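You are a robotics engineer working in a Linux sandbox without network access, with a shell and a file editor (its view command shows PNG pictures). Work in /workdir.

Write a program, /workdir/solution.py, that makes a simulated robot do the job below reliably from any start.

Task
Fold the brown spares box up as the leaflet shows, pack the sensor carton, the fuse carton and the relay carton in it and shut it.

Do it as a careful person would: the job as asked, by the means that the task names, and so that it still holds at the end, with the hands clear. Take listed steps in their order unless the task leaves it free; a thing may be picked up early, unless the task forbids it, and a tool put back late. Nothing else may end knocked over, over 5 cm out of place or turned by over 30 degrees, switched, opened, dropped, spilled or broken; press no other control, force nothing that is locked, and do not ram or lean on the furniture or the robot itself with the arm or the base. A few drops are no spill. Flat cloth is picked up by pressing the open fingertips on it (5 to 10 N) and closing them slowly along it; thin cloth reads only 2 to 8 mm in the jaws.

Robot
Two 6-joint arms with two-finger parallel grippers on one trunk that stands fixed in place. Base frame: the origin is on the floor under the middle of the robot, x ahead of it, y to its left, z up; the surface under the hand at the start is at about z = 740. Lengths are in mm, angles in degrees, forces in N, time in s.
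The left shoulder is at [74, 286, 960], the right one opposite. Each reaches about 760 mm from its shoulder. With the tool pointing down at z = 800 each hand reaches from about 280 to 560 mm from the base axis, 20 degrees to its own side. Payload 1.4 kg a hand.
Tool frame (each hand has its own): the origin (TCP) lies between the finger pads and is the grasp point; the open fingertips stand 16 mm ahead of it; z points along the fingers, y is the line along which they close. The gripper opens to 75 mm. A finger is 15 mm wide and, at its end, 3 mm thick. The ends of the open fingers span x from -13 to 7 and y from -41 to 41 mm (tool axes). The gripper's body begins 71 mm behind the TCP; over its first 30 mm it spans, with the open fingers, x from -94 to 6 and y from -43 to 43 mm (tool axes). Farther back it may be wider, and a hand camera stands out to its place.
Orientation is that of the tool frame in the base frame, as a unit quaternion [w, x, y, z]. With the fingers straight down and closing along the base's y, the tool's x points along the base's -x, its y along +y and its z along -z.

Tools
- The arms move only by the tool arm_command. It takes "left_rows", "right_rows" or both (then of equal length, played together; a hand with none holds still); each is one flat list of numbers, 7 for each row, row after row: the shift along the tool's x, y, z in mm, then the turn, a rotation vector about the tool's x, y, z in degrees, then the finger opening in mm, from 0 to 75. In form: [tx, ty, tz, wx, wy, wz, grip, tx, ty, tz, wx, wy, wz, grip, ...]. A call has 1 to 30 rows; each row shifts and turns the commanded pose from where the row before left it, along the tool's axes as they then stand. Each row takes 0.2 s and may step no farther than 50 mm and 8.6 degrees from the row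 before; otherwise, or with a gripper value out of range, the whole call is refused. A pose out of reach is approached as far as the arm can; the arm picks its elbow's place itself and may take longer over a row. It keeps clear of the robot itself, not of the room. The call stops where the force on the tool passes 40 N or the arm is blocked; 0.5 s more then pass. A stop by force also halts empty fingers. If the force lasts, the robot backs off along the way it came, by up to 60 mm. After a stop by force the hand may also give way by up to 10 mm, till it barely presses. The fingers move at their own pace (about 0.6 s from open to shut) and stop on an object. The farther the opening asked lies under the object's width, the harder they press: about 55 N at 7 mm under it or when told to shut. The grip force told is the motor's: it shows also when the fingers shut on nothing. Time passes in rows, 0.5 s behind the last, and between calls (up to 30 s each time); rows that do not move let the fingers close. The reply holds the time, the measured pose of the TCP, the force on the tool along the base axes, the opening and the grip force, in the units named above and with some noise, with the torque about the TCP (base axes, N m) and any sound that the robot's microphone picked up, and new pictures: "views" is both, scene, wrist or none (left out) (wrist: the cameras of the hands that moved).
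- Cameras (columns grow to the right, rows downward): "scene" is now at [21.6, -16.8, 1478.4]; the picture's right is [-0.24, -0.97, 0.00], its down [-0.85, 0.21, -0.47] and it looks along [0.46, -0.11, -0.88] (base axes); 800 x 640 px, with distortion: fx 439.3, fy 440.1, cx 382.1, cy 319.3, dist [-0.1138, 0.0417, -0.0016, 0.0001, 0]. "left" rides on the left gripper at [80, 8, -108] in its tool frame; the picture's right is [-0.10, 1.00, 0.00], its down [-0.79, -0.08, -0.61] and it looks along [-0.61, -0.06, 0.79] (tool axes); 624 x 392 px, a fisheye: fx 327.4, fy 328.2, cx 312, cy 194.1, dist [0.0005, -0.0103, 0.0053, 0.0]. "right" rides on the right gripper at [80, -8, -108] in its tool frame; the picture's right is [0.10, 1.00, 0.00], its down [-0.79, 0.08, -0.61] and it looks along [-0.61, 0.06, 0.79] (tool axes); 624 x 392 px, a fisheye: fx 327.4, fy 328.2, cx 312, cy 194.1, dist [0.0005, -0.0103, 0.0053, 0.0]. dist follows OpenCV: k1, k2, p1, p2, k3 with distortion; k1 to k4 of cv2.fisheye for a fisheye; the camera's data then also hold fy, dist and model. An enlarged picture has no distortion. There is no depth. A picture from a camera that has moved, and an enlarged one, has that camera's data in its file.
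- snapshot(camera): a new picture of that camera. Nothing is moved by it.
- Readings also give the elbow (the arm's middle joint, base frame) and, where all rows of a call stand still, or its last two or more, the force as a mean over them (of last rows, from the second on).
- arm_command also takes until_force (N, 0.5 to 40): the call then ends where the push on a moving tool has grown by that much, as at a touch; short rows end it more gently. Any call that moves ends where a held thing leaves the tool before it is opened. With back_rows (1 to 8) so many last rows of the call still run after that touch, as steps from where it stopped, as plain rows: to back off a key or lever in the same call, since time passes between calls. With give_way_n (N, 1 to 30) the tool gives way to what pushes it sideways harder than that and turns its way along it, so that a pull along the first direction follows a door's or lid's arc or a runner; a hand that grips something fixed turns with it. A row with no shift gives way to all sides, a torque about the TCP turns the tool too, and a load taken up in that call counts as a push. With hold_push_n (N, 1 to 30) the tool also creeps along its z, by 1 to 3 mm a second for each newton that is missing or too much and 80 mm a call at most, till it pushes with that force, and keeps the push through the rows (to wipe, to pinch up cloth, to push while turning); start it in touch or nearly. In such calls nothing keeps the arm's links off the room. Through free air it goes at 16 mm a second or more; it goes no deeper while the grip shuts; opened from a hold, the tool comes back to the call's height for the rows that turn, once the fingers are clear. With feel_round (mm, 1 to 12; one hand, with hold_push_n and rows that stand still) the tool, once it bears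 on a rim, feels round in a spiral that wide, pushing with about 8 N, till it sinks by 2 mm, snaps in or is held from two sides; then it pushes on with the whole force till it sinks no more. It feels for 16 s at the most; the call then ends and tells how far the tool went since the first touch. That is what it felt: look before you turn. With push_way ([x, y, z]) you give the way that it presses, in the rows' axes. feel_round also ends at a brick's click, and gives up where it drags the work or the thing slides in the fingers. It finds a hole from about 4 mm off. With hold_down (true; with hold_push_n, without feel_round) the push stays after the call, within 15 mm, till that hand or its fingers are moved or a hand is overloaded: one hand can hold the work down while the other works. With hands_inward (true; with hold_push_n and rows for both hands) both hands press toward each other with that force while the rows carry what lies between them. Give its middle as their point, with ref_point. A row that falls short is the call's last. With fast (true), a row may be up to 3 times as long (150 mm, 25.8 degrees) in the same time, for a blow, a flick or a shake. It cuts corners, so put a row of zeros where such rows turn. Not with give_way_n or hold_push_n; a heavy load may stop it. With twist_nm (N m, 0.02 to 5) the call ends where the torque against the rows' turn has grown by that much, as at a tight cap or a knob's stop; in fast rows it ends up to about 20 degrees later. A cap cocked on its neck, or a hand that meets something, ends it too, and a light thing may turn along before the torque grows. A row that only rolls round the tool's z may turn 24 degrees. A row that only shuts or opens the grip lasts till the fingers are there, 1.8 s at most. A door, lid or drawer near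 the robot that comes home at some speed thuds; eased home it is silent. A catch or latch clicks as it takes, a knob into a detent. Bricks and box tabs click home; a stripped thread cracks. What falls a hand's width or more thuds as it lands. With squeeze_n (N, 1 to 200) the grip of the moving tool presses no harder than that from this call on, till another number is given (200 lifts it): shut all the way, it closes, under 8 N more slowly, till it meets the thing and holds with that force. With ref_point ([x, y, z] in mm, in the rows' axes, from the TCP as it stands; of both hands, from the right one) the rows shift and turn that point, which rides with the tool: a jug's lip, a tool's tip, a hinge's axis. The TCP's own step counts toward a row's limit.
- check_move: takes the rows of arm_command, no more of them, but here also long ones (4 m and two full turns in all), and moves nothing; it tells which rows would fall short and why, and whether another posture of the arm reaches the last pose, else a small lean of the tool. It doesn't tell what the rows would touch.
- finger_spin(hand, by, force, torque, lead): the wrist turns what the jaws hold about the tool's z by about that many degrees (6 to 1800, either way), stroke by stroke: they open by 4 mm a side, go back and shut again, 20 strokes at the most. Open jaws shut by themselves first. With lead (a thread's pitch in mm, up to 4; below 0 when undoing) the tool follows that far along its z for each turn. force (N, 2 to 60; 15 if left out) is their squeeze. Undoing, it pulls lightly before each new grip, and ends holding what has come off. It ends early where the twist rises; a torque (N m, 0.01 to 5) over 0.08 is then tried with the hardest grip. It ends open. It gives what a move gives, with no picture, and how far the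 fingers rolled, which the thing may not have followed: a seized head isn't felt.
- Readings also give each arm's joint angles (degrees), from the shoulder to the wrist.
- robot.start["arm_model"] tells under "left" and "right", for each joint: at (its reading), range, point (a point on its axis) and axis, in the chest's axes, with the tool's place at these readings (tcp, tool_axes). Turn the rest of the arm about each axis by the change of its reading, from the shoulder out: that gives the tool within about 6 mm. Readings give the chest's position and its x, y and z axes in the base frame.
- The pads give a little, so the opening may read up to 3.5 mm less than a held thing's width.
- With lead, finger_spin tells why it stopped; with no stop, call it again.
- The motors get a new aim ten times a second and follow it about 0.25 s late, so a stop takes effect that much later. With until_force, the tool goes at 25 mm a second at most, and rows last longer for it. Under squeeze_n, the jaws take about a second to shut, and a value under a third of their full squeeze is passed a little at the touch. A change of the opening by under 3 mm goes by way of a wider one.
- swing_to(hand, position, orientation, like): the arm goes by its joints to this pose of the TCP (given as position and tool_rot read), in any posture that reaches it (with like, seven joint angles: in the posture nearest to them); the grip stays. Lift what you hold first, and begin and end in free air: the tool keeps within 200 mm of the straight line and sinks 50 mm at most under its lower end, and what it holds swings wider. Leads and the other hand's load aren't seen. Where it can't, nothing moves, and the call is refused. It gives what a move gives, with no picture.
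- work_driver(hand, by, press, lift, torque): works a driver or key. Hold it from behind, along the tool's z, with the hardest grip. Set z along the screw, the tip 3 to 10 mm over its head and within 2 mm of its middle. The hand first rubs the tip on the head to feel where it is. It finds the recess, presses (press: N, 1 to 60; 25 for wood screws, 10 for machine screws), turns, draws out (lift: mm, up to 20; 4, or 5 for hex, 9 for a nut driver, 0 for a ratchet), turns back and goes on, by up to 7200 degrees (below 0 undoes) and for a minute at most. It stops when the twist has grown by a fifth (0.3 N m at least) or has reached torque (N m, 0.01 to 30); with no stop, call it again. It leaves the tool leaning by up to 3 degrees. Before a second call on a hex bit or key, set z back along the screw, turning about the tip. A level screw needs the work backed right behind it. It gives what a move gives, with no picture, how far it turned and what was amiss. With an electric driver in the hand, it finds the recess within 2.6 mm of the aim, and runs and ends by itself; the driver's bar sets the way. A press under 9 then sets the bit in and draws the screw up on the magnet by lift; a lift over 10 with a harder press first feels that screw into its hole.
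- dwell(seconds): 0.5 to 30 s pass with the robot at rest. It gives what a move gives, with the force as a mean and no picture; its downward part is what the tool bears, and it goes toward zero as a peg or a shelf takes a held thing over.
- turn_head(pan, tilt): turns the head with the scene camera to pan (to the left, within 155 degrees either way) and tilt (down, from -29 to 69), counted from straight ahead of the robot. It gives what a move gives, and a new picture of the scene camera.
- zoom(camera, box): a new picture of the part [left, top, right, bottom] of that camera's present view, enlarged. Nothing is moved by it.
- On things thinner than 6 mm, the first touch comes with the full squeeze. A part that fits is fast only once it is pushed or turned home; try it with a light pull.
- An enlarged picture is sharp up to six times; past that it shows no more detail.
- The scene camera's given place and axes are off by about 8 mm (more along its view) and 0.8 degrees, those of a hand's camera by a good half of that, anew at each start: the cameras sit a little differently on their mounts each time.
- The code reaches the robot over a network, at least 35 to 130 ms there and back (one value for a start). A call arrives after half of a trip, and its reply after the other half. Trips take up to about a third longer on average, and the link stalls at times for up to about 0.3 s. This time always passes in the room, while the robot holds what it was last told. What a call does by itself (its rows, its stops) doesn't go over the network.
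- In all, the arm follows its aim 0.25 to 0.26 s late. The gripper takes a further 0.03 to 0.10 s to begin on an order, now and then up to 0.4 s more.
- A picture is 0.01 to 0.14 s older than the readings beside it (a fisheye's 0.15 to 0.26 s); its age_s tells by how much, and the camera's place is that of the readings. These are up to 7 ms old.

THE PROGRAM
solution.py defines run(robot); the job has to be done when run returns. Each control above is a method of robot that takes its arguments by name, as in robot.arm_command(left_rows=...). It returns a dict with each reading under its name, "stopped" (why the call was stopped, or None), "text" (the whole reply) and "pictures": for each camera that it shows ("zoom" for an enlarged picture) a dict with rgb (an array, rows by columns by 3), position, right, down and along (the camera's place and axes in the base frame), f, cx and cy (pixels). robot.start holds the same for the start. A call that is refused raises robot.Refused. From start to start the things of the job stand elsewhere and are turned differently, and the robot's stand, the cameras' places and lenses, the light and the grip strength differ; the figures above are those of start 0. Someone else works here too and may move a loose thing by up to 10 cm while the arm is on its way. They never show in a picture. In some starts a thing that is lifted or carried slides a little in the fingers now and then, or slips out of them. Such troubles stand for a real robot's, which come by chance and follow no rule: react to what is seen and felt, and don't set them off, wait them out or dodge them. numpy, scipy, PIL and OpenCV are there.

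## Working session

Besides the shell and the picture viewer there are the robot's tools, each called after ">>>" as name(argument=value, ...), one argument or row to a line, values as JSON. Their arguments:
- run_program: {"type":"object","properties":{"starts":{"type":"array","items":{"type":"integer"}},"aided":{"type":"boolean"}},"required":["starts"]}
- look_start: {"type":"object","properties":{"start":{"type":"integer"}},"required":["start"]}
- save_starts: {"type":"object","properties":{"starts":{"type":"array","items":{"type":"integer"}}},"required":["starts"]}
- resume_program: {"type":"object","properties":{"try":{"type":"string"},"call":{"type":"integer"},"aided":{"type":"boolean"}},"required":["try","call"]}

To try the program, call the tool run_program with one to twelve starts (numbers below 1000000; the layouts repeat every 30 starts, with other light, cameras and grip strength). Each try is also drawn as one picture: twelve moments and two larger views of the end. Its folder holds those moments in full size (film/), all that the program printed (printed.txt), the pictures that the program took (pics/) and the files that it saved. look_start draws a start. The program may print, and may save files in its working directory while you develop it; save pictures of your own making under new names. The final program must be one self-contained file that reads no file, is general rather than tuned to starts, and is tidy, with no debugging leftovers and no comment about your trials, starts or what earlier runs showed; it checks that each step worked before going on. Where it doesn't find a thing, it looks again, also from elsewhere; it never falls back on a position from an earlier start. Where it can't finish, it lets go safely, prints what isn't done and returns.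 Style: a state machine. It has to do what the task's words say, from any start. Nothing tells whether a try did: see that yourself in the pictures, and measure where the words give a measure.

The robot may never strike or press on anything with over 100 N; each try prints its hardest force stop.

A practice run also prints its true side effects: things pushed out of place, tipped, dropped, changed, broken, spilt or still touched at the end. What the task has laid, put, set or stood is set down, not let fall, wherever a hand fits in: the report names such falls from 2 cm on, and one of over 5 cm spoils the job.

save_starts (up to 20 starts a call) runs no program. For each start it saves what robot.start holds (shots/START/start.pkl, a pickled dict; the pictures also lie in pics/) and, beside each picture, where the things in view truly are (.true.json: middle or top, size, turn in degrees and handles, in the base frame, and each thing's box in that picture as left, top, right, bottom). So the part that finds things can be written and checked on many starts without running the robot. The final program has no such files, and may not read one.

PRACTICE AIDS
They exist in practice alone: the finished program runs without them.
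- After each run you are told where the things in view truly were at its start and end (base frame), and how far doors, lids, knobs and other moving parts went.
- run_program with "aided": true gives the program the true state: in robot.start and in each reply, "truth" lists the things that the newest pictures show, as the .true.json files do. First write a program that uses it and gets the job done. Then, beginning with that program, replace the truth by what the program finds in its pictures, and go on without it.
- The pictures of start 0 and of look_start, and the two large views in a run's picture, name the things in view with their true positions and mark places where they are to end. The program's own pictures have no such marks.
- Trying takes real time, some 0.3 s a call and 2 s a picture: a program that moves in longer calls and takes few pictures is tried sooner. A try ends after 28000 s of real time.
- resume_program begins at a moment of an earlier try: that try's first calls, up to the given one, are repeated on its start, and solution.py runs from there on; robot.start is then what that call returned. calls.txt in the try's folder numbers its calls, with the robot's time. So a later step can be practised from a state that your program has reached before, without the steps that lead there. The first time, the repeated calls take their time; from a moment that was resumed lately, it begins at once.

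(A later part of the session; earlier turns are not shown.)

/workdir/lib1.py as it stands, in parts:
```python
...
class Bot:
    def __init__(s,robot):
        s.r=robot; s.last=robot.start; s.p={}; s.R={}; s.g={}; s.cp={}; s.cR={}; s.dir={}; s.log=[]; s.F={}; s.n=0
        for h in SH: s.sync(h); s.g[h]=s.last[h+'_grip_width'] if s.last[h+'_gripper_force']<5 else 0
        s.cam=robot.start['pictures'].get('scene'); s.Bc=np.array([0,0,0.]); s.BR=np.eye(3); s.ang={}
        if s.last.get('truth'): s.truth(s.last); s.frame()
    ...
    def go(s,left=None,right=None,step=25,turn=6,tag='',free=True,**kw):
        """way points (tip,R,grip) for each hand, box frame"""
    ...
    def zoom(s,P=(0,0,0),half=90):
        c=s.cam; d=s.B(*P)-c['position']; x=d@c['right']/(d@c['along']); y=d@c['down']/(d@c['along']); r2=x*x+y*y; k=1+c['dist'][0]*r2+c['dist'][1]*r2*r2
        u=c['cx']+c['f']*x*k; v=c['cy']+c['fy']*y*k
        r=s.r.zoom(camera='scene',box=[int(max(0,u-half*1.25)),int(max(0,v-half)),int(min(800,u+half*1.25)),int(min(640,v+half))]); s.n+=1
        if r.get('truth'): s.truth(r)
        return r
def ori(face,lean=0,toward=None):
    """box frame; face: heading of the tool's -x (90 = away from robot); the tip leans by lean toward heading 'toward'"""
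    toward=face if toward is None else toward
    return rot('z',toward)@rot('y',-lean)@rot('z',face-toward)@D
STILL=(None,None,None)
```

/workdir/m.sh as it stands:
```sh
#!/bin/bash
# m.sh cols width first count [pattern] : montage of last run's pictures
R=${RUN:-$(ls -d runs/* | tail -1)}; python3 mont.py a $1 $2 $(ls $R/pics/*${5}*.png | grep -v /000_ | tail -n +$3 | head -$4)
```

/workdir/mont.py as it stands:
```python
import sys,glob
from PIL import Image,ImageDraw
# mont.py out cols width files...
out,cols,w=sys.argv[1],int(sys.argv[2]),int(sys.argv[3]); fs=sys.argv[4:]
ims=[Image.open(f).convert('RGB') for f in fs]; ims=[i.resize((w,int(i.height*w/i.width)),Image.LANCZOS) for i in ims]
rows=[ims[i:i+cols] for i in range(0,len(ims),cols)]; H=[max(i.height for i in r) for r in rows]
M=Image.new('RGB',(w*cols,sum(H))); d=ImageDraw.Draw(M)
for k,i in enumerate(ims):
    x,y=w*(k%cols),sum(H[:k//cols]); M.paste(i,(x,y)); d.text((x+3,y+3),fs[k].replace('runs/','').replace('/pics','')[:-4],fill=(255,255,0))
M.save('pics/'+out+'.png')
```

>>> resume_program(
  try="016_start23",
  call=1,
  aided=true,
)

```text
start 23: the program crashed; ended at 24 s after 11 calls; force stops 0; side effects: spares box is still touched; picture: runs/017_start23/film.png
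truly, at the start (base frame, mm): brown spares box middle [462.0, -41.0, 741.0], turned -90.0 degrees; sensor carton middle [438.0, 192.0, 752.0], turned -120.0 degrees; brown spares box inside top [463.0, -41.0, 743.0], turned -90.0 degrees; fuse carton middle [521.0, -279.0, 750.0], turned 178.0 degrees; relay carton middle [432.0, -390.0, 753.0], turned 48.0 degrees; brown spares box left front ear middle [370.0, 79.0, 741.0], turned to 0.0 degrees (shut 90.0, open 0.0); brown spares box inner wall middle [327.0, -42.0, 741.0], turned to 0.0 degrees (shut 90.0, open 0.0); brown spares box wall top middle [349.0, -42.0, 741.0], turned to -0.0 degrees (shut 90.0, open 0.0); brown spares box front wall middle [371.0, -41.0, 741.0], turned to -0.0 degrees (shut 90.0, open 0.0); brown spares box left side middle [461.0, 80.0, 741.0], turned to 0.0 degrees (shut 90.0, open 0.0); brown spares box right front ear middle [370.0, -162.0, 741.0], turned to 0.0 degrees (shut 90.0, open 0.0); brown spares box left back ear middle [551.0, 79.0, 741.0], turned to 0.0 degrees (shut 90.0, open 0.0); brown spares box right side middle [462.0, -162.0, 741.0], turned to 0.0 degrees (shut 90.0, open 0.0); brown spares box back wall middle [552.0, -41.0, 741.0], turned to -0.0 degrees (shut 90.0, open 0.0); brown spares box right back ear middle [552.0, -161.0, 741.0], turned to 0.0 degrees (shut 90.0, open 0.0); brown spares box left lid wing middle [640.0, 70.0, 741.0], turned to 0.0 degrees (shut 90.0, open 0.0)
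truly, at the end (base frame, mm): brown spares box middle [463.0, -42.0, 741.0], turned -90.0 degrees; sensor carton middle [438.0, 192.0, 752.0], turned -120.0 degrees; brown spares box inside top [465.0, -42.0, 743.0], turned -90.0 degrees; fuse carton middle [521.0, -279.0, 750.0], turned 178.0 degrees; relay carton middle [432.0, -390.0, 753.0], turned 48.0 degrees; brown spares box back wall middle [554.0, -42.0, 741.0], turned to 0.1 degrees (shut 90.0, open 0.0); brown spares box right front ear middle [372.0, -163.0, 742.0], turned to -0.0 degrees (shut 90.0, open 0.0); brown spares box right side middle [463.0, -163.0, 741.0], turned to 0.1 degrees (shut 90.0, open 0.0); brown spares box front wall middle [372.0, -42.0, 742.0], turned to 0.0 degrees (shut 90.0, open 0.0); brown spares box inner wall middle [328.0, -43.0, 742.0], turned to -0.0 degrees (shut 90.0, open 0.0); brown spares box wall top middle [350.0, -43.0, 742.0], turned to -0.0 degrees (shut 90.0, open 0.0); brown spares box right back ear middle [553.0, -162.0, 741.0], turned to 0.1 degrees (shut 90.0, open 0.0); brown spares box left side middle [463.0, 78.0, 742.0], turned to 0.1 degrees (shut 90.0, open 0.0); brown spares box left back ear middle [553.0, 78.0, 741.0], turned to 0.1 degrees (shut 90.0, open 0.0); brown spares box lid middle [639.0, -42.0, 742.0], turned to -0.1 degrees (shut 90.0, open 0.0); brown spares box left front ear middle [371.0, 78.0, 742.0], turned to -0.0 degrees (shut 90.0, open 0.0)
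truly, parts that move: brown spares box left front ear turns from 90 (shut) to 0 (open) degrees: 0 at the start, 0 to 0 on the way, -0 at the end; brown spares box inner wall turns from 90 (shut) to 0 (open) degrees: 0 at the start, 0 to 0 on the way, -0 at the end; brown spares box wall top turns from 90 (shut) to 0 (open) degrees: -0 at the start, -0 to -0 on the way, -0 at the end; brown spares box front wall turns from 90 (shut) to 0 (open) degrees: -0 at the start, -0 to -0 on the way, 0 at the end; brown spares box left side turns from 90 (shut) to 0 (open) degrees: 0 at the start, 0 to 0.1 on the way, 0.1 at the end; brown spares box right front ear turns from 90 (shut) to 0 (open) degrees: 0 at the start, 0 to 0 on the way, -0 at the end; brown spares box left back ear turns from 90 (shut) to 0 (open) degrees: 0 at the start, 0 to 0.1 on the way, 0.1 at the end; brown spares box right side turns from 90 (shut) to 0 (open) degrees: 0 at the start, 0 to 0.1 on the way, 0.1 at the end
       box [462.0, -41.0, 741.0] -90.0 tilt 0
2 hold   t7.1 l tip [27.  19.4  6.9] err [-3.  -0.6  4.9] F [-2.4 -3.  21.2] g 70.2
3 in     t10.1 r tip [107.4 -97.7   9.2] err [-9.6 16.3  9.2] F [ 0.2 -0.3 -2.4] g 0.0
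       box [463.0, -42.0, 741.0] -90.0 tilt 0
4 arc    t11.9 r tip [ 91.3 -67.1  33.6] err [-16.1  29.9  16. ] F [-0.4 -1.7 -2.4] g 0.0
       box [463.0, -42.0, 741.0] -90.0 tilt 0
5 arc    t12.9 r tip [ 94.5 -67.5  39.3] err [-12.9  27.3  13.6] F [-0.2 -0.5 -3.3] g 0.0
       box [463.0, -42.0, 741.0] -90.0 tilt 0
6 arc    t13.9 r tip [ 95.2 -67.1  44. ] err [-12.2  24.2  10.8] F [ 0.1 -1.5 -3.2] g 0.0
       box [463.0, -42.0, 741.0] -90.0 tilt 0
7 arc    t14.9 r tip [ 98.6 -67.1  46.8] err [-8.8 19.4  6.7] F [-0.2 -1.3 -2.8] g 0.0
       box [463.0, -42.0, 741.0] -90.0 tilt 0
8 arc    t15.9 r tip [ 99.6 -65.4  50.2] err [-7.9 15.2  4.2] F [-1.  -1.9 -3. ] g 0.0
       box [463.0, -42.0, 741.0] -90.0 tilt 0
9 arc    t16.9 r tip [102.1 -65.3  51.3] err [-5.3  8.4  0.5] F [ 0.9 -2.6 -1. ] g 0.0
       box [463.0, -42.0, 741.0] -90.0 tilt 0
Traceback (most recent call last):
  File "solution.py", line 136, in run
    robot.dwell(seconds=5);b.zoom()
                           ~~~~~~^^
  File "solution.py", line 112, in zoom
    c=s.cam; d=s.B(*P)-c['position']; x=d@c['right']/(d@c['along']); y=d@c['down']/(d@c['along']); r2=x*x+y*y; k=1+c['dist'][0]*r2+c['dist'][1]*r2*r2
                       ~^^^^^^^^^^^^
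TypeError: 'NoneType' object is not subscriptable
```

```bash
cd /workdir; python3 - <<'E'
s=open('/workdir/lib1.py').read()
s=s.replace("s.cam=robot.start['pictures'].get('scene');","s.cam=(robot.start['pictures'].get('scene') or robot.snapshot(camera='scene')['pictures']['scene']);")
open('/workdir/lib1.py','w').write(s)
E
cat > e3.py <<'E'
def run(robot):
    b=Bot(robot)
    R=ori(90,7,180)
    b.go(left=([-60,0,90],ori(0,30),70),right=([112,0,30],R,70),tag=None)
    b.go(right=[([112,0,2],R,70),([112,0,3],R,70,[0,0,-8])],tag='dn',step=8,views='wrist',squeeze_n=14)
    def w(l,g,F):
        R=ori(90,l,180); s=np.sin(np.radians(l))
        return ([112,0,max(g/2*s,3-g/2*s)],R,g,[0,0,-F])
    for l,g in ((4,68),(1,62),(-2,56),(-5,52)):
        b.go(right=[w(l+2,g+2,15),w(l+1,g+1,15),w(l,g,15)],tag='roll',views='wrist')
    g=b.last['right_grip_width']; x0=112-g/2
    for a in (10,16,22,30,40):
        W=[]
        for k in (a-4,a-2,a):
            R=ori(90,-k,180); W.append((np.array([x0,0,3])-R[:,1]*g/2,R,30,[0,0,-15]))
        b.go(right=W,tag='arc',views='wrist')
    b.go(right=[(None,None,75),STILL,STILL],tag='open',views='wrist')
    b.zoom()
E
cat lib1.py e3.py > solution.py
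```

```text
(no output)
```

>>> run_program(
  starts=[23],
  aided=true,
)

```text
start 23: the program ran to its end; ended at 19 s after 13 calls; force stops 0; side effects: spares box is still touched; picture: runs/018_start23/film.png
truly, at the start (base frame, mm): brown spares box middle [462.0, -41.0, 741.0], turned -90.0 degrees; sensor carton middle [438.0, 192.0, 752.0], turned -120.0 degrees; brown spares box inside top [463.0, -41.0, 743.0], turned -90.0 degrees; fuse carton middle [521.0, -279.0, 750.0], turned 178.0 degrees; relay carton middle [432.0, -390.0, 753.0], turned 48.0 degrees; brown spares box left front ear middle [370.0, 79.0, 741.0], turned to 0.0 degrees (shut 90.0, open 0.0); brown spares box inner wall middle [327.0, -42.0, 741.0], turned to 0.0 degrees (shut 90.0, open 0.0); brown spares box wall top middle [349.0, -42.0, 741.0], turned to -0.0 degrees (shut 90.0, open 0.0); brown spares box front wall middle [371.0, -41.0, 741.0], turned to -0.0 degrees (shut 90.0, open 0.0); brown spares box left side middle [461.0, 80.0, 741.0], turned to 0.0 degrees (shut 90.0, open 0.0); brown spares box right front ear middle [370.0, -162.0, 741.0], turned to 0.0 degrees (shut 90.0, open 0.0); brown spares box left back ear middle [551.0, 79.0, 741.0], turned to 0.0 degrees (shut 90.0, open 0.0); brown spares box right side middle [462.0, -162.0, 741.0], turned to 0.0 degrees (shut 90.0, open 0.0); brown spares box back wall middle [552.0, -41.0, 741.0], turned to -0.0 degrees (shut 90.0, open 0.0); brown spares box right back ear middle [552.0, -161.0, 741.0], turned to 0.0 degrees (shut 90.0, open 0.0); brown spares box left lid wing middle [640.0, 70.0, 741.0], turned to 0.0 degrees (shut 90.0, open 0.0)
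truly, at the end (base frame, mm): brown spares box middle [461.0, -45.0, 741.0], turned -90.0 degrees; sensor carton middle [438.0, 192.0, 752.0], turned -120.0 degrees; brown spares box inside top [463.0, -45.0, 743.0], turned -90.0 degrees; fuse carton middle [521.0, -279.0, 750.0], turned 178.0 degrees; relay carton middle [432.0, -390.0, 753.0], turned 48.0 degrees; brown spares box right side middle [462.0, -166.0, 742.0], turned to 1.0 degrees (shut 90.0, open 0.0); brown spares box right back ear middle [552.0, -165.0, 742.0], turned to 0.0 degrees (shut 90.0, open 0.0); brown spares box right front ear middle [370.0, -166.0, 742.0], turned to 0.0 degrees (shut 90.0, open 0.0); brown spares box left side middle [461.0, 76.0, 742.0], turned to 0.0 degrees (shut 90.0, open 0.0); brown spares box left back ear middle [551.0, 76.0, 742.0], turned to 0.0 degrees (shut 90.0, open 0.0); brown spares box left front ear middle [369.0, 75.0, 742.0], turned to -0.0 degrees (shut 90.0, open 0.0); brown spares box back wall middle [552.0, -45.0, 741.0], turned to 0.1 degrees (shut 90.0, open 0.0); brown spares box front wall middle [371.0, -45.0, 742.0], turned to 0.0 degrees (shut 90.0, open 0.0); brown spares box wall top middle [348.0, -46.0, 742.0], turned to -0.0 degrees (shut 90.0, open 0.0); brown spares box inner wall middle [326.0, -46.0, 742.0], turned to -0.0 degrees (shut 90.0, open 0.0); brown spares box right lid wing middle [641.0, -155.0, 742.0], turned to 0.0 degrees (shut 90.0, open 0.0)
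truly, parts that move: brown spares box left front ear turns from 90 (shut) to 0 (open) degrees: 0 at the start, 0 to 0 on the way, -0 at the end; brown spares box inner wall turns from 90 (shut) to 0 (open) degrees: 0 at the start, 0 to 0 on the way, -0 at the end; brown spares box wall top turns from 90 (shut) to 0 (open) degrees: -0 at the start, -0 to -0 on the way, -0 at the end; brown spares box front wall turns from 90 (shut) to 0 (open) degrees: -0 at the start, -0 to 0.1 on the way, 0 at the end; brown spares box left side turns from 90 (shut) to 0 (open) degrees: 0 at the start, 0 to 0 on the way, 0 at the end; brown spares box right front ear turns from 90 (shut) to 0 (open) degrees: 0 at the start, 0 to 0 on the way, 0 at the end; brown spares box left back ear turns from 90 (shut) to 0 (open) degrees: 0 at the start, 0 to 0 on the way, 0 at the end; brown spares box right side turns from 90 (shut) to 0 (open) degrees: 0 at the start, 0 to 3 on the way, 1 at the end
       box [462.0, -41.0, 741.0] -90.0 tilt 0
2 dn     t6.1 r tip [109.6   1.1   4.5] err [-2.4  1.1  1.5] F [-0.4  3.9  7.5] g 70.9
       box [462.0, -41.0, 741.0] -90.0 tilt 0
3 roll   t7.3 r tip [111.9   1.3   1.6] err [-0.1  1.3 -0.7] F [ 0.9 -4.5 14.4] g 68.8
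       box [462.0, -41.0, 741.0] -90.0 tilt 0
4 roll   t8.5 r tip [114.3   1.1   0.6] err [ 2.3  1.1 -1.9] F [ 2.7 -4.1 12.4] g 62.0
       box [462.0, -41.0, 741.0] -90.0 tilt 0
5 roll   t9.7 r tip [113.    0.8   2.1] err [ 1.   0.8 -1.9] F [ 4.2 -4.2 12.1] g 57.5
       RS=3 box [462.0, -42.0, 741.0] -90.0 tilt 0
6 roll   t10.9 r tip [113.5   1.1   3.9] err [ 1.5  1.1 -1.3] F [ 3.6 -4.1 12.8] g 52.4
       box [462.0, -41.0, 741.0] -90.0 tilt 0
7 arc    t12.5 r tip [106.6   1.5   5.5] err [-5.   1.5 -2.1] F [ 2.3 -3.6 13.3] g 31.6
       box [462.0, -44.0, 741.0] -90.0 tilt 0
8 arc    t14.3 r tip [106.8   2.    8.6] err [-4.2  2.  -1.7] F [ 2.6 -3.2 12.2] g 30.6
       box [462.0, -45.0, 741.0] -90.0 tilt 0
9 arc    t15.6 r tip [106.1   2.4  10.8] err [-4.   2.4 -2. ] F [ 3.3 -4.4 12.4] g 30.4
       box [462.0, -45.0, 741.0] -90.0 tilt 0
   ! right hand out of reach, approached as far as the arm can: row 1 (row 1: the arm would meet the other arm; short by 3.0 mm and 4.0 degrees)
10 arc    t16.4 r tip [106.3   2.3  10.9] err [-2.2  2.3 -5.2] F [ 2.6 -4.4 12.7] g 30.6
       box [462.0, -45.0, 741.0] -90.0 tilt 0
   LIMIT right [ 29.3  83.   23.4  91.2 -28.3  33.8]
   LIMIT right [ 30.2  88.3  13.8  98.  -30.5  35.7]
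   LIMIT right [ 30.7  88.7  13.8  99.2 -32.   37. ]
   LIMIT right [ 31.2  89.2  13.8 100.5 -33.3  38.4]
   ! right hand out of reach, approached as far as the arm can: row 2 (row 2: the arm would meet the other arm; short by 4.0 mm and 3.0 degrees)
11 arc    t17.4 r tip [106.3   2.3  10.9] err [ 0.4  2.3 -8.9] F [ 3.  -3.6 12.8] g 30.4
       box [461.0, -45.0, 741.0] -90.0 tilt 0
   LIMIT right [ 31.2  89.2  13.8 100.5 -33.3  38.4]
   LIMIT right [ 31.2  89.2  13.8 100.5 -33.3  38.4]
   LIMIT right [ 31.2  89.2  13.8 100.5 -33.3  38.4]
12 open   t19.0 r tip [123.7   0.5  20.9] err [17.8  0.5  1. ] F [ 1.6  2.3 15.2] g 74.4
       box [461.0, -45.0, 741.0] -90.0 tilt 0
       box [461.0, -45.0, 741.0] -90.0 tilt 0
```

```bash
cd /workdir; ./m.sh 4 450 1 16 right
```

```text
(no output)
```

View /workdir/pics/a.png

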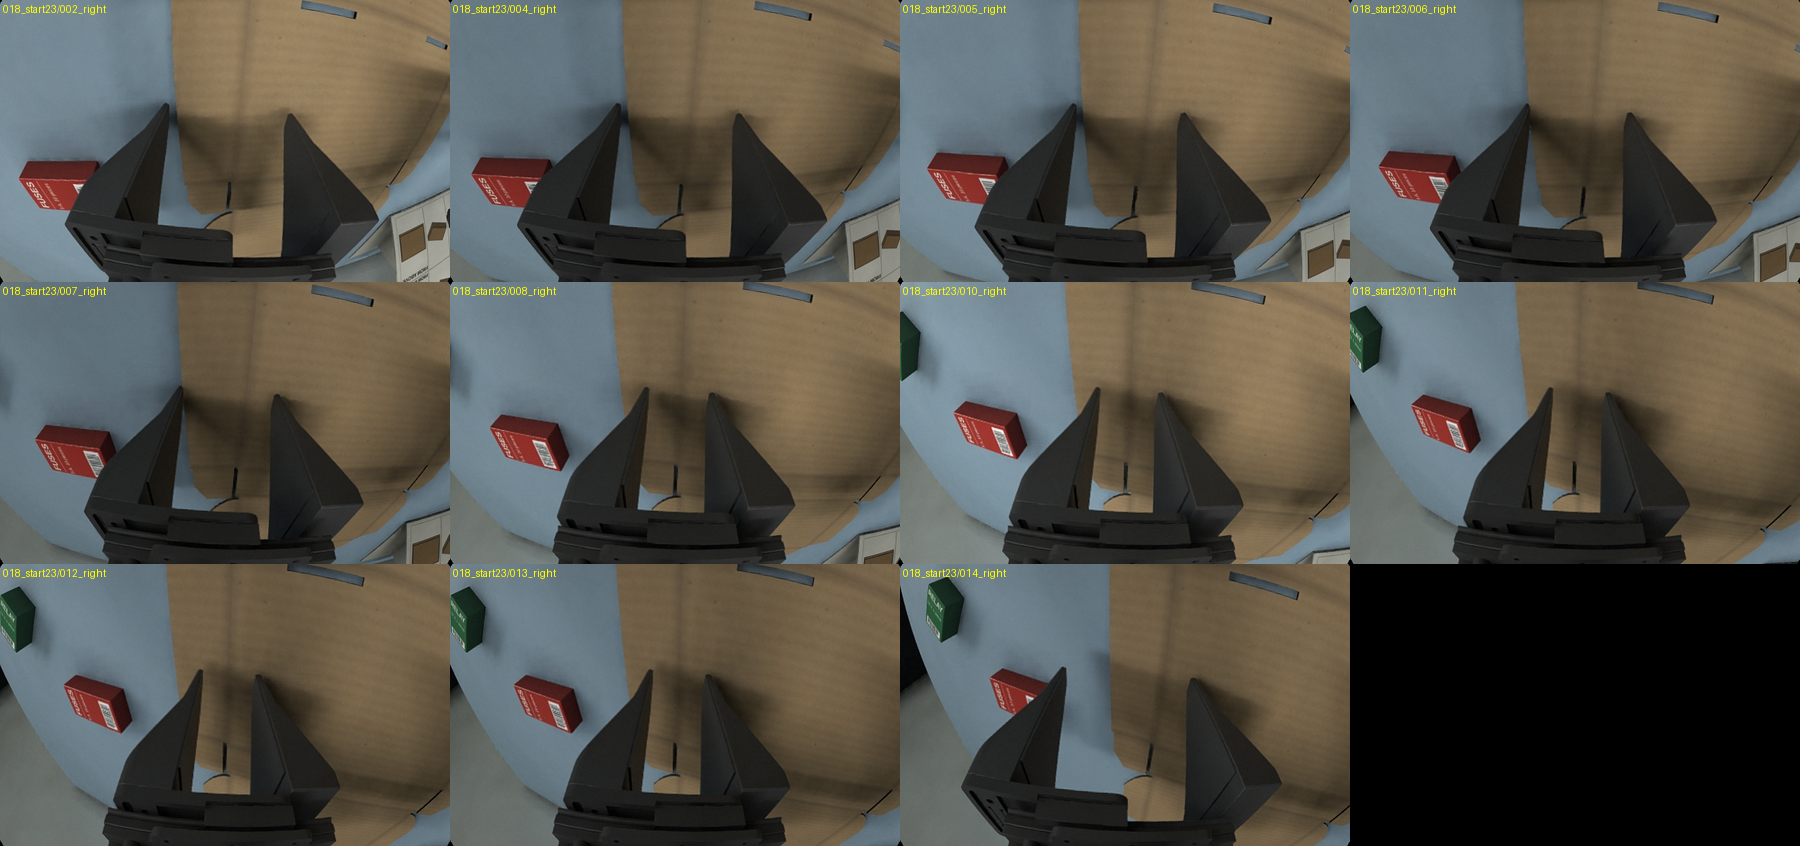

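```bash
cd /workdir && ls && cat lib1.py && cat e3.py && cat m.sh && ls runs
```

```text
cam.py
e1.py
e2.py
e3.py
geo.py
kin.py
kin2.py
lib0.py
lib1.py
m.sh
mont.py
pics
runs
shots
solution.py
start0
summ.py
t.py
import numpy as np, json, pickle, time, cv2
from scipy.spatial.transform import Rotation as Rot
np.set_printoptions(precision=1,suppress=True,linewidth=200)
def quat(R):
    x,y,z,w=Rot.from_matrix(R).as_quat(); return [w,x,y,z]
def mat(q): return Rot.from_quat([q[1],q[2],q[3],q[0]]).as_matrix()
def rot(ax,a): return Rot.from_euler(ax,a,degrees=True).as_matrix()
def rotvec(R): return Rot.from_matrix(R).as_rotvec(degrees=True)
D=np.diag([-1.,1,-1])
def down(yaw=0): return rot('z',yaw)@D
SH={'left':np.array([60.,300,960]),'right':np.array([60.,-300,960])}
def fk(h,q):
    """q: base yaw (about +z), three pitches, wrist swing, roll; degrees"""
    R=rot('z',q[0]); p=SH[h]+R@[20,0,0]
    R=R@rot('y',q[1]); p=p+R@[0,0,264]
    R=R@rot('y',q[2]-90); p=p+R@[245,0,60]
    R=R@rot('y',q[3]); p=p+R@[74,0,0]
    R=R@rot('z',q[4])@rot('x',q[5])@rot('y',90)
    return p+R@[44,0,166.3],R
def ik(h,p,R):
    w=p-R@[44,0,166.3]-SH[h]
    q0=np.degrees(np.arctan2(w[1],w[0]))
    pitch,q4,q5=Rot.from_matrix(rot('z',-q0)@R@rot('y',-90)).as_euler('YZX',degrees=True)
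    if pitch<-90: pitch+=360
    r=np.hypot(w[0],w[1])-20-74*np.cos(np.radians(pitch)); z=w[2]+74*np.sin(np.radians(pitch))
    a,b,d=264,np.hypot(245,60),np.hypot(r,z)
    q1=np.degrees(np.arctan2(r,z)-np.arccos(np.clip((a*a+d*d-b*b)/(2*a*d),-1,1)))
    q2=180+np.degrees(np.arctan2(60,245)-np.arccos(np.clip((a*a+b*b-d*d)/(2*a*b),-1,1)))
    return np.array([q0,q1,q2,pitch+90-q1-q2,q4,q5])
BAND={'left':np.array([.45,1.0,.85,.9,.85,.85]),'right':np.array([.33,1.0,.85,.9,.85,.85])}
BIAS={'left':np.array([-.08,.14,.15,.08,.1,0]),'right':np.array([.05,.3,-.12,.33,0,0])}
KP=np.array([85,85,90,25,22,10])
LO=np.array([-148,-88,2,-88,-88,-118]);HI=np.array([148,118,175,88,88,118])
def jac(h,q,ahead=0):
    p,R=fk(h,q); J=np.zeros((6,6))
    for j in range(6):
        p1,R1=fk(h,q+np.eye(6)[j]*.01); J[:3,j]=(p1-p+ahead*(R1-R)[:,2])/1000/np.radians(.01); J[3:,j]=rotvec(R1@R.T)/.01
    return J
class Bot:
    def __init__(s,robot):
        s.r=robot; s.last=robot.start; s.p={}; s.R={}; s.g={}; s.cp={}; s.cR={}; s.dir={}; s.log=[]; s.F={}; s.n=0
        for h in SH: s.sync(h); s.g[h]=s.last[h+'_grip_width'] if s.last[h+'_gripper_force']<5 else 0
        s.cam=(robot.start['pictures'].get('scene') or robot.snapshot(camera='scene')['pictures']['scene']); s.Bc=np.array([0,0,0.]); s.BR=np.eye(3); s.ang={}
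        if s.last.get('truth'): s.truth(s.last); s.frame()
    def sync(s,h):
        s.cp[h]=s.p[h]=s.pos(h); s.cR[h]=s.R[h]=s.rot(h); s.dir[h]=np.zeros(6); s.F[h]=np.zeros(3)
    def pos(s,h): return np.array(s.last[h+'_position'])
    def rot(s,h): return mat(s.last[h+'_tool_rot'])
    def tip(s,h): return s.pos(h)+16*s.rot(h)[:,2]
    def ctip(s,h): return s.p[h]+16*s.R[h][:,2]
    def inb(s,p): return s.BR.T@(p-s.Bc)
    def go(s,left=None,right=None,step=25,turn=6,tag='',free=True,**kw):
        """way points (tip,R,grip) for each hand, box frame"""
        W={h:w for h,w in (('left',left),('right',right)) if w is not None}
        W={h:([w] if isinstance(w,tuple) else w) for h,w in W.items()}
        rows={h:[] for h in W}
        qp={h:ik(h,s.p[h],s.R[h]) for h in W}
        for i in range(max(len(w) for w in W.values())):
            n=1; T={}
            for h,w in W.items():
                t,R,g,*F=w[min(i,len(w)-1)]; F=s.BR@F[0] if F else (s.F[h] if t is None else np.zeros(3))
                R=s.R[h] if R is None else s.BR@R; g=s.g[h] if g is None else g
                t=s.ctip(h) if t is None else s.B(*t)
                rv=rotvec(s.R[h].T@R)
                n=max(n,int(np.ceil(np.linalg.norm(t-s.ctip(h))/step)),int(np.ceil(np.linalg.norm(rv)/turn)))
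                T[h]=(s.ctip(h),t,s.R[h].copy(),rv,s.g[h],g,s.F[h],F); n=max(n,int(np.ceil(np.linalg.norm(F-s.F[h])/8)))
            for k in range(1,n+1):
                C={}
                for h,(t0,t,R0,rv,g0,g,F0,F) in T.items():
                    R=R0@Rot.from_rotvec(rv*k/n,degrees=True).as_matrix(); p=t0+(t-t0)*k/n-16*R[:,2]
                    q=ik(h,p,R); dq=q-qp[h]; qp[h]=q
                    if (q<LO).any() or (q>HI).any(): print('   LIMIT',h,q)
                    s.dir[h]=np.clip(s.dir[h]+dq/.12,-1,1)
                    s.F[h]=F0+(F-F0)*k/n; e=np.degrees(jac(h,q,16)[:3].T@s.F[h]/KP) if s.F[h].any() else 0
                    C[h]=fk(h,q+e+BAND[h]*s.dir[h]-BIAS[h]); s.p[h]=p; s.R[h]=R; s.g[h]=g0+(g-g0)*k/n
                m=max(max(int(np.linalg.norm(C[h][0]-s.cp[h])/49.5),int(np.linalg.norm(rotvec(s.cR[h].T@C[h][1]))/8.5)) for h in C)+1
                for h,(p,R) in C.items():
                    rv=rotvec(s.cR[h].T@R)/m; d=(p-s.cp[h])/m
                    for _ in range(m):
                        rows[h].append([*(s.cR[h].T@d),*rv,min(75,max(0,s.g[h]))]); s.cp[h]=s.cp[h]+d; s.cR[h]=s.cR[h]@Rot.from_rotvec(rv,degrees=True).as_matrix()
        N=len(next(iter(rows.values())))
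        for a in range(0,N,30):
            k=dict(kw)
            if a+30<N: k.pop('views',None)
            s.last=s.r.arm_command(**{h+'_rows':[float(x) for r in rows[h][a:a+30] for x in r] for h in rows},**k); s.n+=1
            s.extra()
            if s.last['stopped']:
                for h in rows: s.sync(h)
                break
        s.log.append({h:(ik(h,s.cp[h],s.cR[h]),ik(h,s.pos(h),s.rot(h)),s.dir[h].copy(),tag,s.last[h+'_force']+s.last[h+'_torque']) for h in rows})
        s.show(tag,rows)
        return s.last
    def extra(s):
        for l in s.last['text'].split('\n'):
            if not l.startswith(('t:','left_','right_','chest','head','stops so','left joints','right joints')): print('   !',l[:300])
    def show(s,tag,hs=('left','right')):
        if tag is None: return
        for h in hs:
            print(f"{s.n} {tag:6s} t{s.last['t']} {h[0]} tip",s.inb(s.tip(h)),'err',s.BR.T@(s.tip(h)-s.ctip(h)),'F',s.BR.T@np.array(s.last[h+'_force']),'g',s.last[h+'_grip_width'])
        if s.last.get('truth') and s.last.get('pictures'): s.truth(s.last)
    def truth(s,r):
        o=[]
        for t in r['truth']:
            n=t['name'].replace('brown spares box','').strip()
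            if n=='': s.box=t; o.append(f"box {t['centre']} {t['yaw']} tilt {t['tilt']}")
            elif 'now' in t: k=''.join(w[0] for w in n.split()).upper(); s.ang[k]=t['now']; o+=[k+f"={t['now']:.0f}"]*(abs(t['now'])>1)
        print('      ',' '.join(sorted(o)))
    def frame(s):
        s.Bc=np.array([*s.box['centre'][:2],740.]); s.BR=rot('z',s.box['yaw'])
    def B(s,x,y,z): return s.Bc+s.BR@np.array([x,y,z],float)
    def zoom(s,P=(0,0,0),half=90):
        c=s.cam; d=s.B(*P)-c['position']; x=d@c['right']/(d@c['along']); y=d@c['down']/(d@c['along']); r2=x*x+y*y; k=1+c['dist'][0]*r2+c['dist'][1]*r2*r2
        u=c['cx']+c['f']*x*k; v=c['cy']+c['fy']*y*k
        r=s.r.zoom(camera='scene',box=[int(max(0,u-half*1.25)),int(max(0,v-half)),int(min(800,u+half*1.25)),int(min(640,v+half))]); s.n+=1
        if r.get('truth'): s.truth(r)
        return r
def ori(face,lean=0,toward=None):
    """box frame; face: heading of the tool's -x (90 = away from robot); the tip leans by lean toward heading 'toward'"""
    toward=face if toward is None else toward
    return rot('z',toward)@rot('y',-lean)@rot('z',face-toward)@D
STILL=(None,None,None)
def run(robot):
    b=Bot(robot)
    R=ori(90,7,180)
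    b.go(left=([-60,0,90],ori(0,30),70),right=([112,0,30],R,70),tag=None)
    b.go(right=[([112,0,2],R,70),([112,0,3],R,70,[0,0,-8])],tag='dn',step=8,views='wrist',squeeze_n=14)
    def w(l,g,F):
        R=ori(90,l,180); s=np.sin(np.radians(l))
        return ([112,0,max(g/2*s,3-g/2*s)],R,g,[0,0,-F])
    for l,g in ((4,68),(1,62),(-2,56),(-5,52)):
        b.go(right=[w(l+2,g+2,15),w(l+1,g+1,15),w(l,g,15)],tag='roll',views='wrist')
    g=b.last['right_grip_width']; x0=112-g/2
    for a in (10,16,22,30,40):
        W=[]
        for k in (a-4,a-2,a):
            R=ori(90,-k,180); W.append((np.array([x0,0,3])-R[:,1]*g/2,R,30,[0,0,-15]))
        b.go(right=W,tag='arc',views='wrist')
    b.go(right=[(None,None,75),STILL,STILL],tag='open',views='wrist')
    b.zoom()
#!/bin/bash
# m.sh cols width first count [pattern] : montage of last run's pictures
R=${RUN:-$(ls -d runs/* | tail -1)}; python3 mont.py a $1 $2 $(ls $R/pics/*${5}*.png | grep -v /000_ | tail -n +$3 | head -$4)
003_start4
004_start4
005_start9
006_start24
006_start9
007_start9
008_start9
009_start9
010_start9
011_start9
012_start9
013_start9
014_start9
015_start23
016_start23
017_start23
018_start23
```

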